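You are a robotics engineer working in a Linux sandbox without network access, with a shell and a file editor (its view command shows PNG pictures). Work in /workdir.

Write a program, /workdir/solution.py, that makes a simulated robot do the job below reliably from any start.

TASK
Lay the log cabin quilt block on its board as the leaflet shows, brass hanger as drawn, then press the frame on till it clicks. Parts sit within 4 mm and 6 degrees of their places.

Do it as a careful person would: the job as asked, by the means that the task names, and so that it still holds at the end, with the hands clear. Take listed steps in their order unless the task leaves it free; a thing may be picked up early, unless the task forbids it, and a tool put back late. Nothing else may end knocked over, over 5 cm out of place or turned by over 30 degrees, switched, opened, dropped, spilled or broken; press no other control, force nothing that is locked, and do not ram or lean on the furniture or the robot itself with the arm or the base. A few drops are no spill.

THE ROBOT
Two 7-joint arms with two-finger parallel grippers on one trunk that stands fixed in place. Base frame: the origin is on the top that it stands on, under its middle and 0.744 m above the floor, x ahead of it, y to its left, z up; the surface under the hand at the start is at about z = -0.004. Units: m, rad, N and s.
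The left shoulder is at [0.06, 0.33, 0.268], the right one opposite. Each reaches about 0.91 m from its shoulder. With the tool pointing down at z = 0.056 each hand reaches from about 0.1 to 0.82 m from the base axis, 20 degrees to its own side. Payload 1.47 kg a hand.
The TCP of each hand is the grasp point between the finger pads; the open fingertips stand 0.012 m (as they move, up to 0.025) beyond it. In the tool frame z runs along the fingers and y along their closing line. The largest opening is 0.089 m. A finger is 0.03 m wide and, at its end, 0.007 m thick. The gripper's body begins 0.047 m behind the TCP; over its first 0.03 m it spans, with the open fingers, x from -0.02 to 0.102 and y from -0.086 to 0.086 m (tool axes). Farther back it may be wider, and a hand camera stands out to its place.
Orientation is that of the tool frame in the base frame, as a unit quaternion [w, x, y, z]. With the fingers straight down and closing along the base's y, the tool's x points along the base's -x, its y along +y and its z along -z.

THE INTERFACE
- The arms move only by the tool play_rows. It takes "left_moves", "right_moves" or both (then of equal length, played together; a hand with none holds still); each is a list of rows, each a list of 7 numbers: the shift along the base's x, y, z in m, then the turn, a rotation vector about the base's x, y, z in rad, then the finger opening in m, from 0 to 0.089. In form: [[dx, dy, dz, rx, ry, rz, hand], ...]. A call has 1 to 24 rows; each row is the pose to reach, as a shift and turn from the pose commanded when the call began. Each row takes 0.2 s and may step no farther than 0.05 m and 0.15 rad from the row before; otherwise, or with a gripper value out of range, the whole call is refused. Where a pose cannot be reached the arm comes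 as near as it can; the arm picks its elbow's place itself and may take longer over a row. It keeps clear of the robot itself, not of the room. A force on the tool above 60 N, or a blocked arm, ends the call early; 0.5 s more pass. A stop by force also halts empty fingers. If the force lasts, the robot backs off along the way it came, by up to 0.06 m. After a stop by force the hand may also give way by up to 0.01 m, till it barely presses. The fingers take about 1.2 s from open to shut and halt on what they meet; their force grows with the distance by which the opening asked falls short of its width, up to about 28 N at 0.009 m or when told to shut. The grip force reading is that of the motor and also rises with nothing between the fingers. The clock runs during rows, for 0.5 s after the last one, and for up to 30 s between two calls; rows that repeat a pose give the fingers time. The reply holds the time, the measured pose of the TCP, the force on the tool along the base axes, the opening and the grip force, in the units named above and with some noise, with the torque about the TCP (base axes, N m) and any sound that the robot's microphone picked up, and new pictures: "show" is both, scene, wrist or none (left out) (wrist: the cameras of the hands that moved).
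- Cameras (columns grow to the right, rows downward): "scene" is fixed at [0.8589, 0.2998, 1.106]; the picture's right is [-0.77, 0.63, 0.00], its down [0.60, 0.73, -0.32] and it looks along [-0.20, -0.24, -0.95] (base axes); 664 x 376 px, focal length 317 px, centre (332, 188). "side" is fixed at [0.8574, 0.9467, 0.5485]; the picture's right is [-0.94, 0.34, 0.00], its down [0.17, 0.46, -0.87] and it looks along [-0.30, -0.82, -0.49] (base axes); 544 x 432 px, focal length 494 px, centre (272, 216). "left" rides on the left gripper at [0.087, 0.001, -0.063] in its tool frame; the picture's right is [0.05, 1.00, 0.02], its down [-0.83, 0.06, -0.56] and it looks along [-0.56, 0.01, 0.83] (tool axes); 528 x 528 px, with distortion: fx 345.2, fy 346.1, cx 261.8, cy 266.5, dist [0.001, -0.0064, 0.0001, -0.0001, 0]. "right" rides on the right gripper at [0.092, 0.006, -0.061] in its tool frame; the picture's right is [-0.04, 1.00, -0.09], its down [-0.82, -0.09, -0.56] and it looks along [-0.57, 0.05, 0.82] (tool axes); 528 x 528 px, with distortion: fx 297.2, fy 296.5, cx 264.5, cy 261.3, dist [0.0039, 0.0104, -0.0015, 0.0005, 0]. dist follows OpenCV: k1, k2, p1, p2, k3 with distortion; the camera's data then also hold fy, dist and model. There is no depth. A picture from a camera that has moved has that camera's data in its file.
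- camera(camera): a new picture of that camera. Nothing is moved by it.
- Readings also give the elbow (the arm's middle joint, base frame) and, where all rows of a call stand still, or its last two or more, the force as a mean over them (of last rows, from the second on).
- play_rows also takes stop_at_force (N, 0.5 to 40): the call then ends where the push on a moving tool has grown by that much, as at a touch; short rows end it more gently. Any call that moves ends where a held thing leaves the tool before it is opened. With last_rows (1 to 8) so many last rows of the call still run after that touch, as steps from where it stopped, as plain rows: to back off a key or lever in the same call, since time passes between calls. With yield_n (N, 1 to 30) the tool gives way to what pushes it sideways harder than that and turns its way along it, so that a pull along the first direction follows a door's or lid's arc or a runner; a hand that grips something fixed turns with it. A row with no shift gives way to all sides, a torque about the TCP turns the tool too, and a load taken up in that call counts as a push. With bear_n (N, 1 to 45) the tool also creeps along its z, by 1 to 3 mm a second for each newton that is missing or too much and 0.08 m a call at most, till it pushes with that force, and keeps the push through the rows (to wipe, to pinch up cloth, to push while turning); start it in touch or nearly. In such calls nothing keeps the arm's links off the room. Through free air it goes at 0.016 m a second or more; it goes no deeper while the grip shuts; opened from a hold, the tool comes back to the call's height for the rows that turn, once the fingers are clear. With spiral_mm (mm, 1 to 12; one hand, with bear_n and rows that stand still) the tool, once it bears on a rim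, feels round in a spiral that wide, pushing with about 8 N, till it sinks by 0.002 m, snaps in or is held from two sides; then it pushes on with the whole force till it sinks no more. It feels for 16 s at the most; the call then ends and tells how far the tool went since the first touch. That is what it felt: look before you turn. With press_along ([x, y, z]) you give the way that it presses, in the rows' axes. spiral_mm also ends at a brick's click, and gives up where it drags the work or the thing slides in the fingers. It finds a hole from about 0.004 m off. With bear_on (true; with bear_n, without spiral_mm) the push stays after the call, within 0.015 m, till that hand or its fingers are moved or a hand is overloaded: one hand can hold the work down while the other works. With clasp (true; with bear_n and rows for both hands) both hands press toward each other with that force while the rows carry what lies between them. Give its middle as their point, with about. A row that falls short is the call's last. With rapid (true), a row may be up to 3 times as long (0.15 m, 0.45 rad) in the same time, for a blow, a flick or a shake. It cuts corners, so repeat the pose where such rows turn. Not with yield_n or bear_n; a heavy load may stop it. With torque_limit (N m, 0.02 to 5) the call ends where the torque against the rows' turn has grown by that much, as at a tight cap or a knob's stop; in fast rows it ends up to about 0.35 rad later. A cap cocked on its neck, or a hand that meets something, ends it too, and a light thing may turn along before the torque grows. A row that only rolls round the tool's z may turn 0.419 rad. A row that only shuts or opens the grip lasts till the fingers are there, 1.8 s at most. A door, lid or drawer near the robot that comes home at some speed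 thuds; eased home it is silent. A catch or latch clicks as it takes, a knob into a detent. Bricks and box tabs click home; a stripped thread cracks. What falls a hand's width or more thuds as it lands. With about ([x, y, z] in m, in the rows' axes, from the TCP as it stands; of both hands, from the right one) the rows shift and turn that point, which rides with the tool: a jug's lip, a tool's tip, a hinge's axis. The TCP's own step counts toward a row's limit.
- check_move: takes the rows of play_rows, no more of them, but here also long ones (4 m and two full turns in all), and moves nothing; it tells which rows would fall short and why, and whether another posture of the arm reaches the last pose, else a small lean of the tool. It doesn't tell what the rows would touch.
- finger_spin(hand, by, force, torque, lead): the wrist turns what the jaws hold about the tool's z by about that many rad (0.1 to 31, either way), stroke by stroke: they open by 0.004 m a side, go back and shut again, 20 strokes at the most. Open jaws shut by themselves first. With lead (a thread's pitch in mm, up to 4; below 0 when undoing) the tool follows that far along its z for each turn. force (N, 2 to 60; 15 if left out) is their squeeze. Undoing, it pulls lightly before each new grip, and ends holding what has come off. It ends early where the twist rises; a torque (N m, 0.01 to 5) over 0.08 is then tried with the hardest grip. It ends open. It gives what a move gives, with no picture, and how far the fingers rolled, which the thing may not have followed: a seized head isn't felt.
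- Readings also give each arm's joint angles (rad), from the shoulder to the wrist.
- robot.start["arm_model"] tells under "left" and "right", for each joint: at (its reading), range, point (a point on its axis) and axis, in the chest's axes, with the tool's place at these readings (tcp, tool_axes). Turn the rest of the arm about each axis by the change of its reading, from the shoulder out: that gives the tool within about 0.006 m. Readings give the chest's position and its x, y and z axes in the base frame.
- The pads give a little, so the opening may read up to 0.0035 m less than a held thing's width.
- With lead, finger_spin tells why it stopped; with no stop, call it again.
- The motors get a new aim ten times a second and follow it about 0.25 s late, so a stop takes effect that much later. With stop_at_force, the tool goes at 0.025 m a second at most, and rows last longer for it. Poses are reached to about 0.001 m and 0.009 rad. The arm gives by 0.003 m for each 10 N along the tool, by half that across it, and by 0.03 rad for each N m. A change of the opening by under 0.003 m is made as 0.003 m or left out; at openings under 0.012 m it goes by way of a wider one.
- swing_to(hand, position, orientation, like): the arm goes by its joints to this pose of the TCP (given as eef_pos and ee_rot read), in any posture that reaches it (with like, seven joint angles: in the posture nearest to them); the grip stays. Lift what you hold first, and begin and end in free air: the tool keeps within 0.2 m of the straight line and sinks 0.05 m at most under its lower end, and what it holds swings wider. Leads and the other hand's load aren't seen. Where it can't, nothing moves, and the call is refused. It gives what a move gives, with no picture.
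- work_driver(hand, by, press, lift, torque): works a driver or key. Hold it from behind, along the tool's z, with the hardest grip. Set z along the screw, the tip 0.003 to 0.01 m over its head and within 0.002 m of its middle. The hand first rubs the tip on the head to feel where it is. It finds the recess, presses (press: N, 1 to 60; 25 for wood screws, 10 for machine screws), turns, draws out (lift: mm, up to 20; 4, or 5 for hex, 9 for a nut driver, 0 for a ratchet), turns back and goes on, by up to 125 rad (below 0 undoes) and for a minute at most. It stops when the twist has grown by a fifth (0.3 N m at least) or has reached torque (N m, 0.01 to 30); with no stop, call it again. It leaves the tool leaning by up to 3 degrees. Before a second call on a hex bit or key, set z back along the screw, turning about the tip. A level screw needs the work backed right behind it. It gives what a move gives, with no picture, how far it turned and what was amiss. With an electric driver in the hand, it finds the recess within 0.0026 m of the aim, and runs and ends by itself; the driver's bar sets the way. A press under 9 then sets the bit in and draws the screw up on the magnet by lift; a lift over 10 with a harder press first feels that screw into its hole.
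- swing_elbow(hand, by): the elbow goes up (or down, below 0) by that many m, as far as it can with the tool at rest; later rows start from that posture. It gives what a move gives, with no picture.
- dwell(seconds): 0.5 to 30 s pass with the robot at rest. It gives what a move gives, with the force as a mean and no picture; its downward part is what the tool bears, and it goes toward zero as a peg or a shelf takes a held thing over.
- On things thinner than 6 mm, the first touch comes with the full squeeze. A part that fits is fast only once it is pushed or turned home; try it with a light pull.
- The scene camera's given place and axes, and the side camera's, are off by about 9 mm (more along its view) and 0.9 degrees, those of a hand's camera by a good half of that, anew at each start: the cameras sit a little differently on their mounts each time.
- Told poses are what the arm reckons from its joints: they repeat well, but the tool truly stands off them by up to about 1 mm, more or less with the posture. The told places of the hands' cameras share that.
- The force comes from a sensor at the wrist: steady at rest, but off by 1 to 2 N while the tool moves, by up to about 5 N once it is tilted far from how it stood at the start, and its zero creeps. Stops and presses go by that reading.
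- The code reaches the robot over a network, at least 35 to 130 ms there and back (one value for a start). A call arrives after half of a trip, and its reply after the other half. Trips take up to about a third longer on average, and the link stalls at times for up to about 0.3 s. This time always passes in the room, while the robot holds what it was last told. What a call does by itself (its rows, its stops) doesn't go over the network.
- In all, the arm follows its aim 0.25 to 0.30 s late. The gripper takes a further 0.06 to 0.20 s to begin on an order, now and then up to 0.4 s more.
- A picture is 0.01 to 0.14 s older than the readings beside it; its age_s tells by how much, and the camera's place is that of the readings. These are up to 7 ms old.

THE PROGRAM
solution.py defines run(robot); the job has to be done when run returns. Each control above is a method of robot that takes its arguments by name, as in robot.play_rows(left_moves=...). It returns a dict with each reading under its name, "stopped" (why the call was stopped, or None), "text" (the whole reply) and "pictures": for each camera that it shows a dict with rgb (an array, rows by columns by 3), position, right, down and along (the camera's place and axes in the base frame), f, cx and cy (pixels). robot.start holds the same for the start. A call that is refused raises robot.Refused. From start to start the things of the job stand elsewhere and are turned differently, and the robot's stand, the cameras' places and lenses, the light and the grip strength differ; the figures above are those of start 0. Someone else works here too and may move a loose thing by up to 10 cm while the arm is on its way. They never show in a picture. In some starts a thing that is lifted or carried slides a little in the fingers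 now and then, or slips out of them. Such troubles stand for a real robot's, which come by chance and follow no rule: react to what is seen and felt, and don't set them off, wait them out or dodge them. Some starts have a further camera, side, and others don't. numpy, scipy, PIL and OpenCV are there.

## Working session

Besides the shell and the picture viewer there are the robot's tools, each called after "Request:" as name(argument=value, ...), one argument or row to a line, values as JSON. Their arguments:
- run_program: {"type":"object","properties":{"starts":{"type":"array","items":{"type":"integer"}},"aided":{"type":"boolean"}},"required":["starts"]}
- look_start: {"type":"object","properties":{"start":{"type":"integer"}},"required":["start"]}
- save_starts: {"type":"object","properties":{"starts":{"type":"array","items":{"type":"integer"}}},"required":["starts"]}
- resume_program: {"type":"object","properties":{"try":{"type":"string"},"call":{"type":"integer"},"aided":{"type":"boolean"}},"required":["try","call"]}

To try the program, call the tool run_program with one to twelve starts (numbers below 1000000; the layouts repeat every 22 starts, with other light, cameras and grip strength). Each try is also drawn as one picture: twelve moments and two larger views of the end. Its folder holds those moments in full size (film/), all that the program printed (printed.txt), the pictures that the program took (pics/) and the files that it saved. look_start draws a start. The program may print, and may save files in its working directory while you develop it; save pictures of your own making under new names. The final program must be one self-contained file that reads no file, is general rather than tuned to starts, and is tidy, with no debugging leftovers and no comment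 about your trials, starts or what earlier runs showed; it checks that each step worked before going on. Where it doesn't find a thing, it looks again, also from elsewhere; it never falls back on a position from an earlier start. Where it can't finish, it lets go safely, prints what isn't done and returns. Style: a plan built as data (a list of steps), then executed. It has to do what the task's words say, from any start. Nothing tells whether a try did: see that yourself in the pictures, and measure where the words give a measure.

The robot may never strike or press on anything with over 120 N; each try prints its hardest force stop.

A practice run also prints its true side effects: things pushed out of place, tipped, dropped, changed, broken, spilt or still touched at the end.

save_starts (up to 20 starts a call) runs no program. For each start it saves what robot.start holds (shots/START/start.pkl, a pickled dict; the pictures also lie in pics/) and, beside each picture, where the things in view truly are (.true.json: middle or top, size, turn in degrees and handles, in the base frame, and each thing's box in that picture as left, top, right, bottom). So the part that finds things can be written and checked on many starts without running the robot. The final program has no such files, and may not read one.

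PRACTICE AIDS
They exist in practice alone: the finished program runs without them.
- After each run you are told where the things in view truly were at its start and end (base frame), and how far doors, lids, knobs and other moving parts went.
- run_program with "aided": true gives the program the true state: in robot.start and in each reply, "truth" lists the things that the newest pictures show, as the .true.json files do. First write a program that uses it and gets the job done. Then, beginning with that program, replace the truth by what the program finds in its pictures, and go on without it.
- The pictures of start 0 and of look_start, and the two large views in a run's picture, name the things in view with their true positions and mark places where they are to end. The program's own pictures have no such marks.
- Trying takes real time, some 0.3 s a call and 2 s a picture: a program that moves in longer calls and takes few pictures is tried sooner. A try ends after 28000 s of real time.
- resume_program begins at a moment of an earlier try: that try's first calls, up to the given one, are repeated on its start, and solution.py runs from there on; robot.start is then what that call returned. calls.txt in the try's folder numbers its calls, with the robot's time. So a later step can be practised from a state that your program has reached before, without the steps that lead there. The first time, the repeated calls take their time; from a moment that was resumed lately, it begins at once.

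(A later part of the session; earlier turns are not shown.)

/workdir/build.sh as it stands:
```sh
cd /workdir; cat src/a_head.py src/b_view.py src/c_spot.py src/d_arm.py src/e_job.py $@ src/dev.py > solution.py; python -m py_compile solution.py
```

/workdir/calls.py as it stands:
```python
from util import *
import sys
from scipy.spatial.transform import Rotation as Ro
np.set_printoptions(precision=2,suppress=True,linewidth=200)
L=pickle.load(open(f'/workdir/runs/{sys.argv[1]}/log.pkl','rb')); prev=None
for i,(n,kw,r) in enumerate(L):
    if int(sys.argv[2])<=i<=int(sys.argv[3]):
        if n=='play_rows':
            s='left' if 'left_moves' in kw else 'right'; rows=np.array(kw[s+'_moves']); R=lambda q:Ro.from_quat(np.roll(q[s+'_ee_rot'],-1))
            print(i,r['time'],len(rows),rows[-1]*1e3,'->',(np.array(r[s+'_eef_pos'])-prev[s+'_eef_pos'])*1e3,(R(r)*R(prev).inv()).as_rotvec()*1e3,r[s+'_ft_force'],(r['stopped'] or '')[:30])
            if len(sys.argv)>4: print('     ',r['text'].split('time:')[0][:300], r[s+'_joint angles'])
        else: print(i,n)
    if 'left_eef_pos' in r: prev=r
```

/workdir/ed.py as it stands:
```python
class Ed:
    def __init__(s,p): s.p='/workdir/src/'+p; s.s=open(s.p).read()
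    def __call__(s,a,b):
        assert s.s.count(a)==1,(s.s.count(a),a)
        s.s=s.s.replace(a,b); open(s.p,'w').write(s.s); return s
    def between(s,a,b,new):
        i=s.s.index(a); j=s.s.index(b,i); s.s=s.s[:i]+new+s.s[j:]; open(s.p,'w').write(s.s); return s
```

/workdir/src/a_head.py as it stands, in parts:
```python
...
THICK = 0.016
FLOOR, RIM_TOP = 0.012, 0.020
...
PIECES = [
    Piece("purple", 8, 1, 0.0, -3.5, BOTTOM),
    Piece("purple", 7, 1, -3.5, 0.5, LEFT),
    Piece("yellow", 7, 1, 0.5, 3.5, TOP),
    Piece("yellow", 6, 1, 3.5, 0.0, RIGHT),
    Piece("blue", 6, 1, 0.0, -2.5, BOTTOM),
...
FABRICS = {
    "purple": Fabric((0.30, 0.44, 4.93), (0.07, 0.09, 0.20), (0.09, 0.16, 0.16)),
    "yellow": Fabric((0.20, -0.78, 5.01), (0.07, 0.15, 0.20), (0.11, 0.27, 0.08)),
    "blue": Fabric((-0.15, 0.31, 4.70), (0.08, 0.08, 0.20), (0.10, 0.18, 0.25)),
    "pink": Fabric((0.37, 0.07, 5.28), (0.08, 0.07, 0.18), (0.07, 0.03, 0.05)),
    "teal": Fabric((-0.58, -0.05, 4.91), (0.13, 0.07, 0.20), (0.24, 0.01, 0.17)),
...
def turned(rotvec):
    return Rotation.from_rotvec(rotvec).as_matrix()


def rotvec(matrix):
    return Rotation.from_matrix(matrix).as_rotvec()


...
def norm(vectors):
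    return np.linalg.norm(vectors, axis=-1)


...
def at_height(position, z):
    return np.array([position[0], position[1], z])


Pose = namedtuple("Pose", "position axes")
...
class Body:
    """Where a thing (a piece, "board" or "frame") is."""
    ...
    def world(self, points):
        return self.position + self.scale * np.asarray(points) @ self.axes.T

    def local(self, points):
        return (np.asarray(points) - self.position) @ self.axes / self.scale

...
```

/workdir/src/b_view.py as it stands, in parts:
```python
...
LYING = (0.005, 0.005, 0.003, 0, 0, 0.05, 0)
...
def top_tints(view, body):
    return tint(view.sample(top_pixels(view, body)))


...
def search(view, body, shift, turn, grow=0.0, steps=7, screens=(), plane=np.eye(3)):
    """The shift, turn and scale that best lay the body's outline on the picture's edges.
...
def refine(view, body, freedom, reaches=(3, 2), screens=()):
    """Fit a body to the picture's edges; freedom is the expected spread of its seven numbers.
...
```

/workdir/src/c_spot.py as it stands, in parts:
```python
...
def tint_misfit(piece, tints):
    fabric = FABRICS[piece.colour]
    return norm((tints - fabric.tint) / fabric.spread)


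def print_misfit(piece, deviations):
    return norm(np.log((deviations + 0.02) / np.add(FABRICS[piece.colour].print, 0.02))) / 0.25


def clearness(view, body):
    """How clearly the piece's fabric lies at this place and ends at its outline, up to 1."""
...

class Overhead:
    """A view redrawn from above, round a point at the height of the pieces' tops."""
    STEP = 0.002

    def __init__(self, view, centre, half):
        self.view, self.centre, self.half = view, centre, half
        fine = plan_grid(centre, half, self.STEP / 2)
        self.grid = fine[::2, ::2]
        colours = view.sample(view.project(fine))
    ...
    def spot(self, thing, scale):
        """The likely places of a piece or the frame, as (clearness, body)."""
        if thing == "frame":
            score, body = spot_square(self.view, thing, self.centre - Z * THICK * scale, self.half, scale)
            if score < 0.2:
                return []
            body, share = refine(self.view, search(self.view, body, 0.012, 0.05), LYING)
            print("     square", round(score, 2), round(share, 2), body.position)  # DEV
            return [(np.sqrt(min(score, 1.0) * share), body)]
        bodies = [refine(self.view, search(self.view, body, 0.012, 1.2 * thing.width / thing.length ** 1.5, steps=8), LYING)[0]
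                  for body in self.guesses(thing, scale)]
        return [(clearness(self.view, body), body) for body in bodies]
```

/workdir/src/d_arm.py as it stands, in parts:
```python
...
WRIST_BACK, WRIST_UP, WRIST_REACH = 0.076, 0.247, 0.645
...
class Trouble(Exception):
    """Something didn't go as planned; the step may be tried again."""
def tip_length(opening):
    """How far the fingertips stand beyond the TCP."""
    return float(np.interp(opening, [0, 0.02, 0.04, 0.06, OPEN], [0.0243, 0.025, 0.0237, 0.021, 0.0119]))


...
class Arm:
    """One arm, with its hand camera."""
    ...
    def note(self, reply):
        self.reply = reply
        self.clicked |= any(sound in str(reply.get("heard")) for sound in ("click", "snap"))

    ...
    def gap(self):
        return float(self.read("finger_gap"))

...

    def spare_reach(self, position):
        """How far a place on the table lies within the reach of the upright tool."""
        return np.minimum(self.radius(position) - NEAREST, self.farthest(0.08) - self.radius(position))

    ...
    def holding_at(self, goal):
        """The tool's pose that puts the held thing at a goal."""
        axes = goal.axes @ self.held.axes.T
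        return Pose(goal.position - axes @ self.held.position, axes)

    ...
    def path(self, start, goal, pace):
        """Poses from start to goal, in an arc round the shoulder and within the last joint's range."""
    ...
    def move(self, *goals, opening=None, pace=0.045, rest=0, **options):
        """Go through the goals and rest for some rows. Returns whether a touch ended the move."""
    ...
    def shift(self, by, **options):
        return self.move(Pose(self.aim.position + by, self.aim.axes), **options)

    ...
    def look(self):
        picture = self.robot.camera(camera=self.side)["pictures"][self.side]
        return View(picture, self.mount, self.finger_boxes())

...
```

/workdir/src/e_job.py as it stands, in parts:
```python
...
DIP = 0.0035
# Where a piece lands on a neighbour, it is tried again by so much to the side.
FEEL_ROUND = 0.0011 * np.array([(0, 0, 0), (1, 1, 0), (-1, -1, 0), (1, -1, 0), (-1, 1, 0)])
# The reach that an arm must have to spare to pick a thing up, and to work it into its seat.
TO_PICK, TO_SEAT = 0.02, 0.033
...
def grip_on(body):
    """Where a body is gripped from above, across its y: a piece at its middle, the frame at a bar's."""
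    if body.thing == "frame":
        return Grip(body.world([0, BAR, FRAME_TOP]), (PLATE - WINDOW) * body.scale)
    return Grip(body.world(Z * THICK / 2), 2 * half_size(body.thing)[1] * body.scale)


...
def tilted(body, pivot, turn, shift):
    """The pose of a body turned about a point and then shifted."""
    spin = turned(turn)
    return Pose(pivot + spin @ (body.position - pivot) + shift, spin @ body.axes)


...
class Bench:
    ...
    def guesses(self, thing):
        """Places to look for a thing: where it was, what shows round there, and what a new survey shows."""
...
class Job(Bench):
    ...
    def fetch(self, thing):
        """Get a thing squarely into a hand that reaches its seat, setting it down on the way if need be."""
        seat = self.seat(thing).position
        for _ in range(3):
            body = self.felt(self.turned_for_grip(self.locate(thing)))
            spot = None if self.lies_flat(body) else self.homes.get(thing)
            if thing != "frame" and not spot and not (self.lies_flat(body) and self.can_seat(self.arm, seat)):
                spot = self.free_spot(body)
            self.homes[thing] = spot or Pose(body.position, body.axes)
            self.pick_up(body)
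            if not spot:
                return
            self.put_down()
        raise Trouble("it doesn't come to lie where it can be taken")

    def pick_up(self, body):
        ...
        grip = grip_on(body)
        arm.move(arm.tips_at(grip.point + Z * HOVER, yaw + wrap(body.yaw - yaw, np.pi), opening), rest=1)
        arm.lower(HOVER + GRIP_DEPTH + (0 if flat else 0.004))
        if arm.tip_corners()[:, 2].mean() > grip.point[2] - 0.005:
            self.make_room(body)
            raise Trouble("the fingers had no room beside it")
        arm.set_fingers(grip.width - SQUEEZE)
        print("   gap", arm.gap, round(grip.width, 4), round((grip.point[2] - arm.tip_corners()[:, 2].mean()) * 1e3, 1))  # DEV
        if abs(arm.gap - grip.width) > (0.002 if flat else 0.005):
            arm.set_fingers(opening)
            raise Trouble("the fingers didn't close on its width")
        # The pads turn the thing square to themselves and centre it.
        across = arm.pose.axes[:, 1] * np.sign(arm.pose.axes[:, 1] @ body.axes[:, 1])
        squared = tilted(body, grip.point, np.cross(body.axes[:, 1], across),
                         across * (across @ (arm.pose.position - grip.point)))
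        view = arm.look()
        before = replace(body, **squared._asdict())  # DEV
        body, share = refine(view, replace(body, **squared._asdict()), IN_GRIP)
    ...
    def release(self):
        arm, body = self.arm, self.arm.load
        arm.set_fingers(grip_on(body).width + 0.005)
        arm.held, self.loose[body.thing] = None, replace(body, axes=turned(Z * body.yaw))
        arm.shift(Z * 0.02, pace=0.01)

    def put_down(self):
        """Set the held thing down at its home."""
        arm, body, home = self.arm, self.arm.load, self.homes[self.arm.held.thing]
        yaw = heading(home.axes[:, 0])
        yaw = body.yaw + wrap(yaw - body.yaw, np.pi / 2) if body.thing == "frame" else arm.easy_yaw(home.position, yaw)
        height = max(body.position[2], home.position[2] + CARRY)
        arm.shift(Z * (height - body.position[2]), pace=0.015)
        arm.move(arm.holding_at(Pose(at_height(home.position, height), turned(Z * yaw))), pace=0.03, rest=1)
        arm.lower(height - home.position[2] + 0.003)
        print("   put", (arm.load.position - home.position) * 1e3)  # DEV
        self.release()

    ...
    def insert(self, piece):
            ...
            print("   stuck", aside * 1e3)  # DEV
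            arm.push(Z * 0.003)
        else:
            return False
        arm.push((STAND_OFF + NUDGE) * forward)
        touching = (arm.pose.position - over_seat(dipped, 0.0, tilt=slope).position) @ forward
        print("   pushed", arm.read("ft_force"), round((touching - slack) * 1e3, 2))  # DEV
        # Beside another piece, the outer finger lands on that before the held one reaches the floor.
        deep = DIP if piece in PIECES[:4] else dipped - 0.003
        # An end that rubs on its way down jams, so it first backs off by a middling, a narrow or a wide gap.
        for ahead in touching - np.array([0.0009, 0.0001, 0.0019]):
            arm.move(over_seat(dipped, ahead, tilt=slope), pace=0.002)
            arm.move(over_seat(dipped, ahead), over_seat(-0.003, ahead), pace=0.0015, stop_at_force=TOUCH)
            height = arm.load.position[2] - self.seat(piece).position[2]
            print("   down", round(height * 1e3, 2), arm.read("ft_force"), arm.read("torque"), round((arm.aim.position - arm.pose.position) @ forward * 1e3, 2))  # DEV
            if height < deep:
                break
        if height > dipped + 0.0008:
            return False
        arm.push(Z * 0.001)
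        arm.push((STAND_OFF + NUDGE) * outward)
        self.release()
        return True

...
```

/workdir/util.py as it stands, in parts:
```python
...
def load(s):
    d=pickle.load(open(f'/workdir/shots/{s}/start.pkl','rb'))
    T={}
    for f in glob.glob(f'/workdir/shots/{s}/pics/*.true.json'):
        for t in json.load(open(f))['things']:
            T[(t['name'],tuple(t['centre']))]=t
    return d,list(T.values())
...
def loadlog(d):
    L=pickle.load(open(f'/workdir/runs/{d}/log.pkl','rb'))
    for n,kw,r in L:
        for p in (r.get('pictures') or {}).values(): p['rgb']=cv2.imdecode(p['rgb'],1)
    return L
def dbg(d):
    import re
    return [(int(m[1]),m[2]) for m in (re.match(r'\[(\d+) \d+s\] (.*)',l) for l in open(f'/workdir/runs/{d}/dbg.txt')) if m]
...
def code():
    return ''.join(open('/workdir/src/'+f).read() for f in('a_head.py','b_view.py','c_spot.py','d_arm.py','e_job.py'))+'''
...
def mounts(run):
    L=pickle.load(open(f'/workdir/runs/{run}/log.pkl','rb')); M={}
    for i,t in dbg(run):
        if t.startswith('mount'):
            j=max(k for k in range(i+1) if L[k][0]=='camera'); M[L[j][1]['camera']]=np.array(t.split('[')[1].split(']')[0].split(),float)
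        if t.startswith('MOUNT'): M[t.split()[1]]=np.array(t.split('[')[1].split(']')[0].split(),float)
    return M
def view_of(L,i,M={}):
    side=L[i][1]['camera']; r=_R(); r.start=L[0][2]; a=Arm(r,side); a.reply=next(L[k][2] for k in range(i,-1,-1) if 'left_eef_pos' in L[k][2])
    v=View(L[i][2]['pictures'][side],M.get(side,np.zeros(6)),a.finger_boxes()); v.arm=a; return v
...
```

View /workdir/v/b.png

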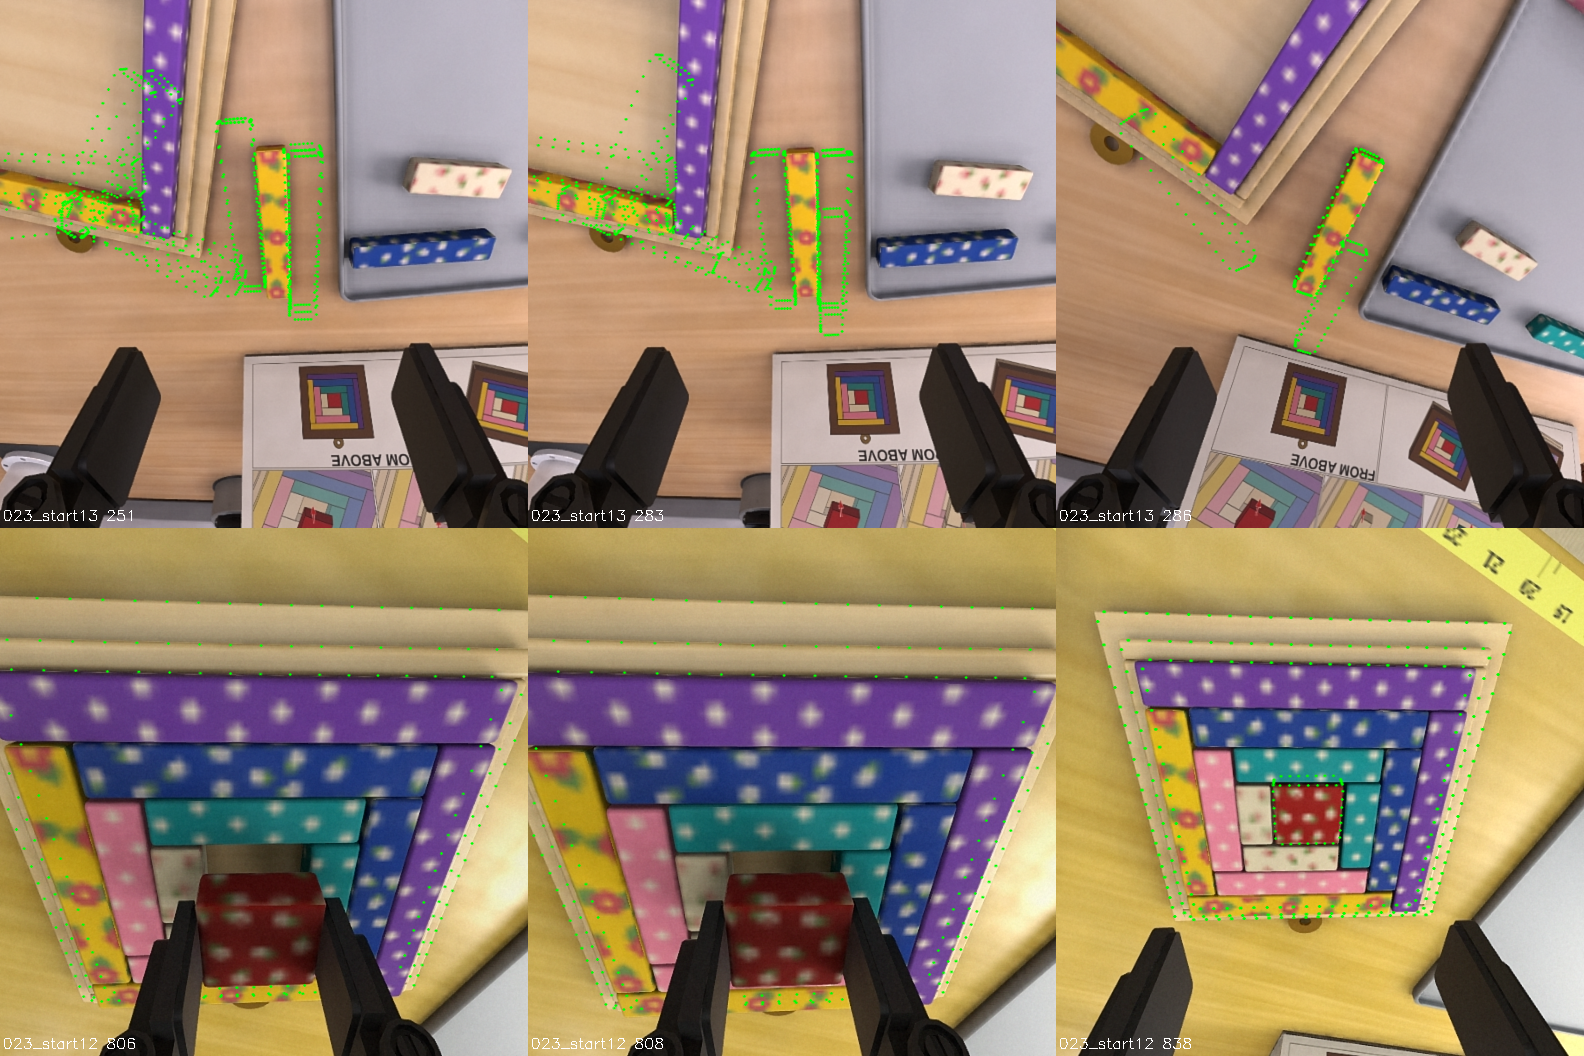

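```bash
cd /workdir && cat t_close.py; cat > t3.py <<'E'
from util import *
exec(code())
run='023_start13'; L=loadlog(run); M=mounts(run); F=pickle.load(open(f'runs/{run}/fits.pkl','rb'))
p=PIECES[3]; true=Body(p,np.array([.4836,-.0728,.0074]),np.eye(3),.955)
for i in (251,253,283,286):
    v=view_of(L,i,M); o=Overhead(v,true.position+Z*.0114,.13)
    t=top_tints(v,true); print(i,t.mean(0),t.std(0),np.median(t,0),tint_misfit(p,t.mean(0)),print_misfit(p,t.std(0)),clearness(v,true))
    print(tint_misfit(p,o.broad[65,45:86:3]).round(1),o.broad[65,65])
    for g in o.guesses(p,.955):
        b=search(v,g,.012,.08,steps=8); print('  ',true.local(g.position)[:2]*1e3,round(g.yaw,2),true.local(b.position)[:2]*1e3)
E
python t3.py
```

```text
from util import *
import sys,time
exec(code())
R=[];C=[]
for run in sys.argv[1:]:
    run=run.split('/')[-1]; L=loadlog(run); M=mounts(run); D=dbg(run)
    m=[t for i,t in D if t.startswith('mount')][-1]; sc=float(m.split(']')[2].split()[0]); z=float(m.split(']')[1].split()[-1])
    for i,t in D:
        if not t.strip().startswith('close') or L[i][1]['camera'] not in M: continue
        v=view_of(L,i,M); T=[t for t in L[i][2]['truth'] if t['name'] in('hearth square','quilt strip')]; P0=truth(int(run.split('start')[1])%22)[0]
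        for p,t0 in zip(PIECES,P0):
            t=[t for t in T if norm(np.subtract(t['centre'],t0['centre'])[:2])<.004]
            if not t: continue
            c=np.array(t[0]['centre']); tb=Body(p,c,turned(Z*np.radians(t[0]['yaw'])),sc)
            if norm((c-v.eye)[:2])/(v.eye-c)[2]>.75 or not v.sees(tb.world(np.array([[1,0,1],[-1,0,1]])*half_size(p)),margin=15).all(): continue
            f=sorted(Overhead(v,at_height(c,z+TRAY_FLOOR+THICK*sc),.13).spot(p,sc),key=lambda f:-f[0]); s,b=f[0] if f else (-9,tb); e=tb.local(b.position)*1e3
            bad=max([s for s,b in f if norm(b.position-c)>.02],default=0); R.append((PIECES.index(p),s,bad,*e))
            if s<.8 or abs(e[:2]).max()>2 or bad>.6: C.append(crop(draw(v,[b],outline,k=2),v.project(b.position)*2,200,260,f"{run} {i} {s:.2f} {bad:.1f} {e.round(1)}"))
R=np.array(R); np.set_printoptions(precision=2)
for k in FABRICS:
    g=R[[PIECES[int(i)].colour==k for i in R[:,0]]]
    if len(g): print(k,len(g),'clear',np.percentile(g[:,1],[0,10,50]),'bad',g[:,2].max().round(2),'rms',np.sqrt((g[:,3:]**2).mean(0)),'max',abs(g[:,3:]).max(0))
if C: save('a.png',grid(C[:18],6))
print(len(C))
251 [ 0.2973 -0.9039  4.9215] [0.1715 0.458  0.0538] [ 0.2482 -1.0497  4.9237] 1.6760124652554484 2.8063380454570486 0.956479679276011
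[1.3 1.2 2.  1.9 2.1 2.2 2.5 3.6 1.5 3.1 2.6 0.9 1.4 2.9] [ 0.4152 -0.4822  4.9132]
   [  4.1885 -10.4712] 0.09 [ -0.5236 -19.8953]
   [ 4.1885 10.4712] 0.0 [16.7539 21.466 ]
   [ 10.4712 125.6545] 1.05 [ 10.4712 120.9424]
   [ 52.356  117.2775] 2.36 [ 57.0681 110.9948]
253 [ 0.2839 -0.8735  4.8924] [0.1455 0.4009 0.064 ] [ 0.2333 -0.9435  4.8956] 1.4729887477117527 1.9072953993980435 0.9555297664960684
[1.  1.1 1.7 1.6 1.9 1.7 2.5 2.8 1.2 2.7 2.1 0.7 1.2 2.5] [ 0.371  -0.488   4.8814]
   [ 0.     -6.2827] 0.09 [ 0.     -1.5707]
   [-46.0733  10.4712] 2.97 [-55.4974  13.6126]
   [  6.2827 -20.9424] 0.35 [ -3.1414 -25.6545]
   [54.4503 14.6597] 0.26 [46.5969 22.5131]
283 [ 0.2959 -0.9029  4.9398] [0.1705 0.455  0.0536] [ 0.2471 -1.0456  4.9411] 1.634841533914705 2.7812443483951483 0.9575948038078205
[1.1 1.3 2.  1.9 2.1 2.1 2.6 3.5 1.5 3.1 2.5 0.8 1.4 2.9] [ 0.4163 -0.472   4.9399]
   [  4.1885 -10.4712] 0.09 [ -2.0942 -19.8953]
   [ 2.0942 12.5654] 3.05 [-10.4712  20.4188]
   [  6.2827 113.089 ] 0.96 [  4.712  124.0838]
   [ 52.356  117.2775] 2.36 [ 57.0681 112.5654]
286 [ 0.2958 -0.896   4.8892] [0.1704 0.4537 0.0554] [ 0.2452 -1.0417  4.8908] 1.683394819285687 2.731387588915064 0.9730788623641072
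[1.3 1.4 2.  1.9 2.  2.  2.7 3.7 1.6 3.1 2.5 0.9 1.5 2.9] [ 0.4233 -0.4647  4.8774]
   [ 0.     -6.2827] 0.09 [1.5707 0.    ]
   [ 6.2827 12.5654] 0.0 [-3.1414 20.4188]
   [ 14.6597 129.8429] 1.13 [  5.2356 142.4084]
   [ 41.8848 136.1257] 1.75 [ 34.0314 140.8377]
```

```bash
cd /workdir && nproc; (time python t_close.py runs/020_* runs/023_*) 2>&1 | grep -v "^$\|user\|sys"; cp v/a.png v/a0.png; python - <<'E'
from ed import Ed
e=Ed('b_view.py')
e('''    apart = tints - np.median(top_tints(view, body), 0)
''','''    top = top_tints(view, body)
    if body.thing != "frame":
        top = top[np.argsort(tint_misfit(body.thing, top))[:2 * len(top) // 3]]
    apart = tints - np.median(top, 0)
''')
e('''def top_grid(''','''def tint_misfit(piece, tints):
    fabric = FABRICS[piece.colour]
    return norm((tints - fabric.tint) / fabric.spread)


def top_grid(''')
Ed('c_spot.py')('''def tint_misfit(piece, tints):
    fabric = FABRICS[piece.colour]
    return norm((tints - fabric.tint) / fabric.spread)


''','')
E
python t3.py | grep "^  "; python t_close.py runs/020_* runs/023_*
```

```text
2
purple 41 clear [0.86 0.98 0.99] bad 0.65 rms [0.99 0.58 1.18] max [3.66 1.2  3.77]
yellow 44 clear [0.88 0.96 0.99] bad 0.2 rms [0.85 0.54 1.01] max [2.43 1.37 2.35]
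blue 45 clear [0.79 0.83 0.91] bad 0.61 rms [0.61 0.48 1.01] max [1.75 1.13 3.99]
pink 63 clear [0.94 1.   1.  ] bad 0.74 rms [0.92 0.67 1.76] max [3.66 1.97 8.12]
teal 92 clear [0.95 0.99 1.  ] bad 0.72 rms [1.01 0.72 1.26] max [3.92 2.19 5.38]
cream 79 clear [0.   0.89 1.  ] bad 0.16 rms [12.86  3.38  1.88] max [113.92  29.17   3.87]
red 38 clear [0.   0.92 1.  ] bad 0.15 rms [2.37 4.34 2.05] max [12.62 25.81  4.4 ]
42
real	2m55.731s
   [  4.1885 -10.4712] 0.09 [ -3.6649 -19.8953]
   [ 4.1885 10.4712] 0.0 [ 1.0471 -2.0942]
   [ 10.4712 125.6545] 1.05 [ 10.4712 120.9424]
   [ 52.356  117.2775] 2.36 [ 57.0681 110.9948]
   [ 0.     -6.2827] 0.09 [ 0.     -1.5707]
   [-46.0733  10.4712] 2.97 [-55.4974  13.6126]
   [  6.2827 -20.9424] 0.35 [ -3.1414 -25.6545]
   [54.4503 14.6597] 0.26 [65.445  27.2251]
   [  4.1885 -10.4712] 0.09 [ -3.6649 -19.8953]
   [ 2.0942 12.5654] 3.05 [-10.4712  20.4188]
   [  6.2827 113.089 ] 0.96 [  4.712  124.0838]
   [ 52.356  117.2775] 2.36 [ 57.0681 112.5654]
   [ 0.     -6.2827] 0.09 [0. 0.]
   [ 6.2827 12.5654] 0.0 [0. 0.]
   [ 14.6597 129.8429] 1.13 [  5.2356 142.4084]
   [ 41.8848 136.1257] 1.75 [ 34.0314 140.8377]
purple 41 clear [0.86 0.98 0.99] bad 0.65 rms [0.99 0.58 1.18] max [3.66 1.2  3.77]
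yellow 44 clear [0.88 0.96 0.99] bad 0.17 rms [0.85 0.54 1.  ] max [2.43 1.37 2.35]
blue 45 clear [0.79 0.83 0.91] bad 0.61 rms [0.61 0.48 1.01] max [1.75 1.13 3.99]
pink 63 clear [0.94 1.   1.  ] bad 0.74 rms [0.92 0.67 1.76] max [3.66 1.97 8.12]
teal 92 clear [0.95 0.99 1.  ] bad 0.72 rms [1.01 0.72 1.26] max [3.92 2.19 5.38]
cream 79 clear [0.   0.89 1.  ] bad 0.2 rms [12.86  3.38  1.88] max [113.92  29.17   3.87]
red 38 clear [0.   0.92 1.  ] bad 0.09 rms [2.98 2.3  2.05] max [16.85 12.32  4.4 ]
42
```

```bash
cd /workdir && python - <<'E'
from ed import Ed
e=Ed('c_spot.py')
e('''        bodies = [refine(self.view, search(self.view, body, 0.012, 1.2 * thing.width / thing.length ** 1.5, steps=8), LYING)[0]
                  for body in self.guesses(thing, scale)]
        return [(clearness(self.view, body), body) for body in bodies]
''','''        return [pin_down(self.view, body) for body in self.guesses(thing, scale)]
''')
e('''class Overhead:''','''def pin_down(view, guess):
    """A piece's clearness and place from a rough guess, or else from one beside that."""
    turn, fits = 1.2 * guess.thing.width / guess.thing.length ** 1.5, []
    for aside in (0, 0.008, -0.008):
        rough = search(view, replace(guess, position=guess.world(Y * aside)), 0.012, turn, steps=8)
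        body = refine(view, rough, LYING)[0]
        fits.append((clearness(view, body), body))
        if fits[-1][0] > 0.7:
            break
    return max(fits, key=lambda fit: fit[0])


class Overhead:''')
E
sed -i 's/if s<.8 or abs(e\[:2\]).max()>2 or bad>.6:/if s<.75 or abs(e[:2]).max()>3.5 or bad>.7:/' t_close.py
(time python t_close.py runs/020_* runs/023_*) 2>&1 | grep -v "^$\|user\|sys"
```

```text
purple 41 clear [0.86 0.98 0.99] bad 0.65 rms [0.99 0.58 1.18] max [3.66 1.2  3.77]
yellow 44 clear [0.88 0.96 0.99] bad 0.21 rms [0.85 0.54 1.01] max [2.43 1.37 2.35]
blue 45 clear [0.79 0.83 0.91] bad 0.61 rms [0.61 0.48 1.01] max [1.75 1.13 3.99]
pink 63 clear [0.94 1.   1.  ] bad 0.74 rms [0.98 0.67 1.76] max [3.66 1.97 8.12]
teal 92 clear [0.95 0.99 1.  ] bad 0.83 rms [1.01 0.72 1.27] max [3.92 2.19 5.38]
cream 79 clear [0.   0.89 1.  ] bad 0.3 rms [12.86  3.39  1.88] max [113.92  29.17   3.87]
red 38 clear [0.   0.92 1.  ] bad 0.32 rms [2.62 3.43 1.94] max [14.61 19.97  3.31]
11
real	5m32.449s
```

View /workdir/v/a.png

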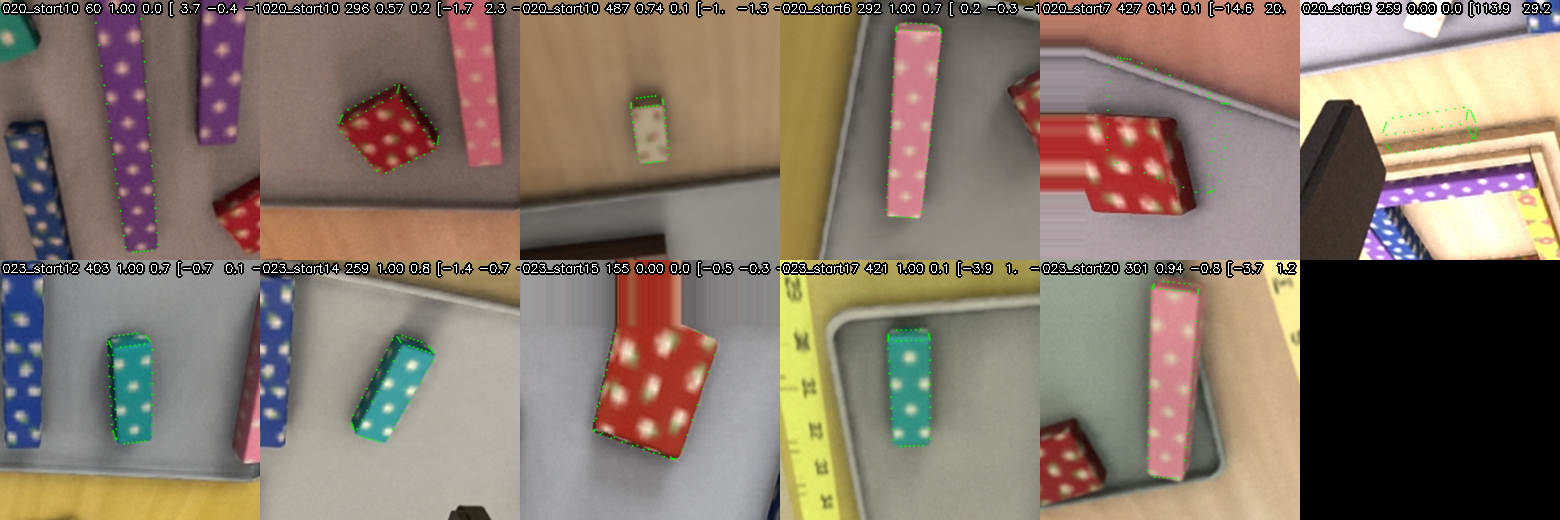

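```bash
cd /workdir && cat > t_down2.py <<'E'
from util import *
import sys
n=0
for run in sys.argv[1:]:
    run=run.split('/')[-1]; cur=None; out=[]
    for i,t in dbg(run):
        w=t.split()
        if w[0]=='LAY': nm=''.join(w[1:3])
        if w[0]=='gap': depth=float(w[3])
        if w[0]=='pushed': cur=[nm,depth,float(w[-1]),[]]; out.append(cur)
        if w[0]=='down' and w[1][0]!='[': cur[3].append(float(w[1]))
    n+=len(out)
    for c in out:
        if len(c[3])>1 and c[0]!='red2': print(run,c)
print(n)
E
python t_down2.py runs/020_* runs/023_*; python calls.py 023_start21 200 210
```

```text
020_start1 ['yellow7', 7.9, 0.52, [12.78, 13.78, -0.42]]
020_start1 ['teal3', 7.9, 0.01, [13.71, 14.21, 7.21]]
020_start1 ['cream2', 7.8, 0.82, [13.13, 14.03, 7.33]]
020_start10 ['yellow7', 7.1, 0.92, [11.32, 11.52, -0.38]]
020_start2 ['purple8', 7.4, 1.45, [5.04, 0.25]]
020_start2 ['purple7', 7.8, 0.56, [6.37, 0.77]]
020_start2 ['yellow7', 7.8, 0.94, [5.81, 0.41]]
020_start2 ['pink5', 7.8, 0.38, [10.69, 11.49, 7.59]]
020_start2 ['cream3', 7.9, 0.64, [11.1, 11.9, 8.3]]
020_start4 ['yellow7', 8.3, 0.24, [5.69, 0.69]]
020_start7 ['blue5', 7.8, -0.63, [11.3, 13.2, 7.5]]
020_start7 ['cream3', 8.0, 0.43, [13.3, 13.7, 8.01]]
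020_start9 ['purple7', 7.9, 1.12, [11.64, 11.55, -0.26]]
023_start12 ['purple8', 8.2, 0.68, [5.02, 0.32]]
023_start12 ['teal3', 7.8, -1.48, [13.63, 13.63, 8.53]]
023_start13 ['purple8', 8.3, 1.62, [5.46, 1.56]]
023_start13 ['yellow7', 8.0, 1.34, [7.06, 0.86]]
023_start13 ['blue6', 8.1, 0.93, [9.68, 9.38, 12.68]]
023_start13 ['blue6', 8.1, 1.23, [8.78, 8.78, 12.88]]
023_start13 ['blue5', 8.4, 1.5, [10.38, 9.48, 10.28]]
023_start13 ['pink4', 8.5, 0.77, [8.98, 9.38, 13.58]]
023_start14 ['teal3', 8.1, -0.75, [12.45, 13.75, 7.74]]
023_start15 ['purple8', 8.0, 0.47, [6.59, 2.4]]
023_start15 ['purple7', 7.8, 0.82, [11.68, 12.88, -0.12]]
023_start15 ['yellow7', 7.8, -0.55, [8.8, 11.41, -0.0]]
023_start16 ['purple8', 6.9, 1.3, [5.3, -0.0]]
023_start16 ['yellow7', 8.1, 1.15, [10.16, 10.86, 0.06]]
023_start16 ['cream3', 7.9, -0.06, [11.49, 7.49]]
023_start16 ['cream2', 8.1, 1.24, [9.42, 9.43, 9.23]]
023_start17 ['yellow6', 8.2, 1.21, [11.11, 0.31]]
023_start17 ['blue6', 7.9, 0.44, [12.46, 8.16]]
023_start20 ['purple7', 8.3, 1.9, [11.32, 14.83, 0.82]]
023_start21 ['purple8', 7.8, 1.69, [4.79, 0.09]]
023_start21 ['purple7', 8.7, 0.66, [6.95, 1.05]]
023_start21 ['yellow7', 7.6, 0.41, [5.44, 15.66, 7.64]]
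023_start21 ['yellow7', 7.8, 0.67, [6.25, 0.85]]
023_start21 ['blue6', 9.3, 0.75, [9.51, 9.41, 13.71]]
023_start21 ['teal3', 8.2, 0.45, [11.26, 11.96, 7.76]]
212
200 317.5 1 [ 0.18 -0.03 -8.   -0.04 -0.07  1.55 12.18] -> [ 0.2  0.  -7.6] [0. 0. 0.] [0.3, -0.1, -0.7] 
201 318.4 2 [ 0.    0.   -7.5   0.    0.    0.   12.18] -> [ 0.1  0.1 -7.7] [0. 0. 0.] [0.3, 0.2, -0.3] 
202 320.2 6 [-2.89 -4.68  0.    0.    0.    0.   12.18] -> [-2.2 -4.2  0. ] [ 0.97 -1.75 -0.02] [1.3, 1.5, 0.1] 
203 321.0 1 [ 1.05  1.7   0.   -0.    0.   -0.   12.18] -> [-0.2  0.8  0. ] [-0.92  1.77 -1.73] [0.0, 0.1, -0.7] 
204 323.5 14 [  0.94   1.51 -18.59 -43.57  26.97   0.    12.18] -> [  1.4   1.4 -10.1] [-44.06  25.93   1.64] [0.4, -0.2, -0.3] stopped in row 10 (left hand):
205 325.3 6 [ -1.36  -2.19  10.18  43.57 -26.97  -0.    12.18] -> [-1.4 -1.9 10.4] [ 44.84 -23.2    2.83] [0.2, 0.0, -0.8] 
206 326.4 14 [  0.94   1.51 -18.59 -43.57  26.97   0.    12.18] -> [ 0.3  0.3 -0.2] [-18.42  12.7   -2.7 ] [0.1, -0.1, -0.8] stopped in row 3 (left hand): 
207 327.2 1 [ 0.73  1.18  0.8  10.17 -6.29  0.   12.18] -> [0.7 1.1 0.9] [-3.5  -1.94 -0.05] [0.3, -0.4, -0.9] 
208 329.6 14 [  0.94   1.51 -18.59 -43.57  26.97   0.    12.18] -> [ 0.7  1.6 -8.9] [-41.55  29.56   4.43] [-0.2, -0.1, 0.3] stopped in row 9 (left hand): 
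209 330.6 2 [ 0.    0.    1.    0.   -0.    0.   12.18] -> [ 0.  -0.2  1.2] [-0.78 -2.72  0.03] [0.2, 0.2, -0.6] 
210 332.3 6 [-4.68  2.89  0.    0.    0.    0.   12.18] -> [-4.7  3.   0.2] [0. 0. 0.] [0.6, 0.0, -0.3] 
```

```bash
cd /workdir && python - <<'E'
from ed import Ed
e=Ed('e_job.py')
e('''        deep = DIP if piece in PIECES[:4] else dipped - 0.003
        # An end that rubs on its way down jams, so it first backs off by a middling, a narrow or a wide gap.
        for ahead in touching - np.array([0.0009, 0.0001, 0.0019]):
''','''        deep = DIP if piece in PIECES[:4] else tip_length(arm.gap) + half[2] - arm.held.position[2] + 0.0015
        for ahead in touching - END_GAPS:
''')
e('''        if height > dipped + 0.0008:
''','''        if height > (RIM_TOP - FLOOR if piece in PIECES[:3] else THICK) * self.scale - 0.002:
''')
e('''FEEL_ROUND = 0.0011 * np.array([(0, 0, 0), (1, 1, 0), (-1, -1, 0), (1, -1, 0), (-1, 1, 0)])
''','''FEEL_ROUND = 0.0011 * np.array([0 * X, X + Y, -X - Y, X - Y, Y - X, 2 * X, -2 * X, 2 * Y, -2 * Y])
# An end that rubs on its way down jams, so it first backs off from its wall by one of these gaps.
END_GAPS = np.array([0.0009, 0.0001, 0.0019, 0.0005])
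# Rolled by this angle, a strip that lay on its side falls flat.
TIP_OVER = 0.85
''')
e('''        arm.shift(Z * 0.02, pace=0.01)

    def put_down(self):
        """Set the held thing down at its home."""
''','''        arm.shift(-0.025 * arm.aim.axes[:, 2], pace=0.01)

    def held_on_side(self):
        return self.arm.gap < grip_on(self.arm.held).width - 0.002

    def put_down(self):
        """Set the held thing down at its home, so that it comes to lie flat."""
''')
e('''        arm.move(arm.holding_at(Pose(at_height(home.position, height), turned(Z * yaw))), pace=0.03, rest=1)
''','''        above = Pose(at_height(home.position, height), turned(Z * yaw))
        arm.move(arm.holding_at(above), pace=0.03, rest=1)
        if self.held_on_side():
            rolled = [tilted(above, above.position, roll * above.axes[:, 0], 0) for roll in (TIP_OVER, -TIP_OVER)]
            print("   tip", [arm.stretch(arm.holding_at(r)) for r in rolled])  # DEV
            arm.move(max(map(arm.holding_at, rolled), key=lambda tool: arm.stretch(tool) % 0.97), rest=1)
''')
e('''            if not spot:
                return
''','''            if not spot and not self.held_on_side():
                return
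''')
e('''        if abs(arm.gap - grip.width) > (0.002 if flat else 0.005):
''','''        if not -(0.002 if body.thing == "frame" else 0.005) < arm.gap - grip.width < (0.002 if flat else 0.005):
''')
e=Ed('d_arm.py')
e('''    def spare_reach(''','''    def stretch(self, tool):
        """The wrist's way from the shoulder at a pose of the tool, as a share of its longest."""
        return norm(tool.position - tool.axes @ [WRIST_BACK, 0, WRIST_UP] - self.shoulder) / WRIST_REACH

    def spare_reach(''')
E
cat > src/x_drop.py <<'E'

_move=Arm.move; _dropped=set(); _rng=np.random.default_rng()
def _dmove(self,*goals,**o):
    if self.held and o.get('pace') in (0.03,0.02) and self.held.thing not in _dropped:
        _dropped.add(self.held.thing)
        if _rng.random()<.7 or self.held.thing=='frame':
            P=self.path(self.aim,goals[0],o['pace']); P=P+P[-1:]*2; k=min(int(_rng.integers(2,len(P)+1)),22); P=P[:k]
            rows=[np.r_[p.position-self.aim.position,rotvec(p.axes@self.aim.axes.T),self.opening+.012*(i>=k-3)].tolist() for i,p in enumerate(P)]
            self.note(self.robot.play_rows(**{f"{self.side}_moves":rows})); self.aim=P[-1]; _move(self,self.aim,rest=2)
            self.look(); t=min([t for t in self.robot.truth if t['name'] in('quilt strip','hearth square','block frame')],key=lambda t:norm(t['centre']-self.load.position))
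            raise Trouble(f"INJECTED {t['centre']} tilt {t['tilt']}")
    return _move(self,*goals,**o)
Arm.move=_dmove
E
sh build.sh src/x_drop.py; rm -rf runs/00* runs/01[0-8]*
```

```text
(no output)
```

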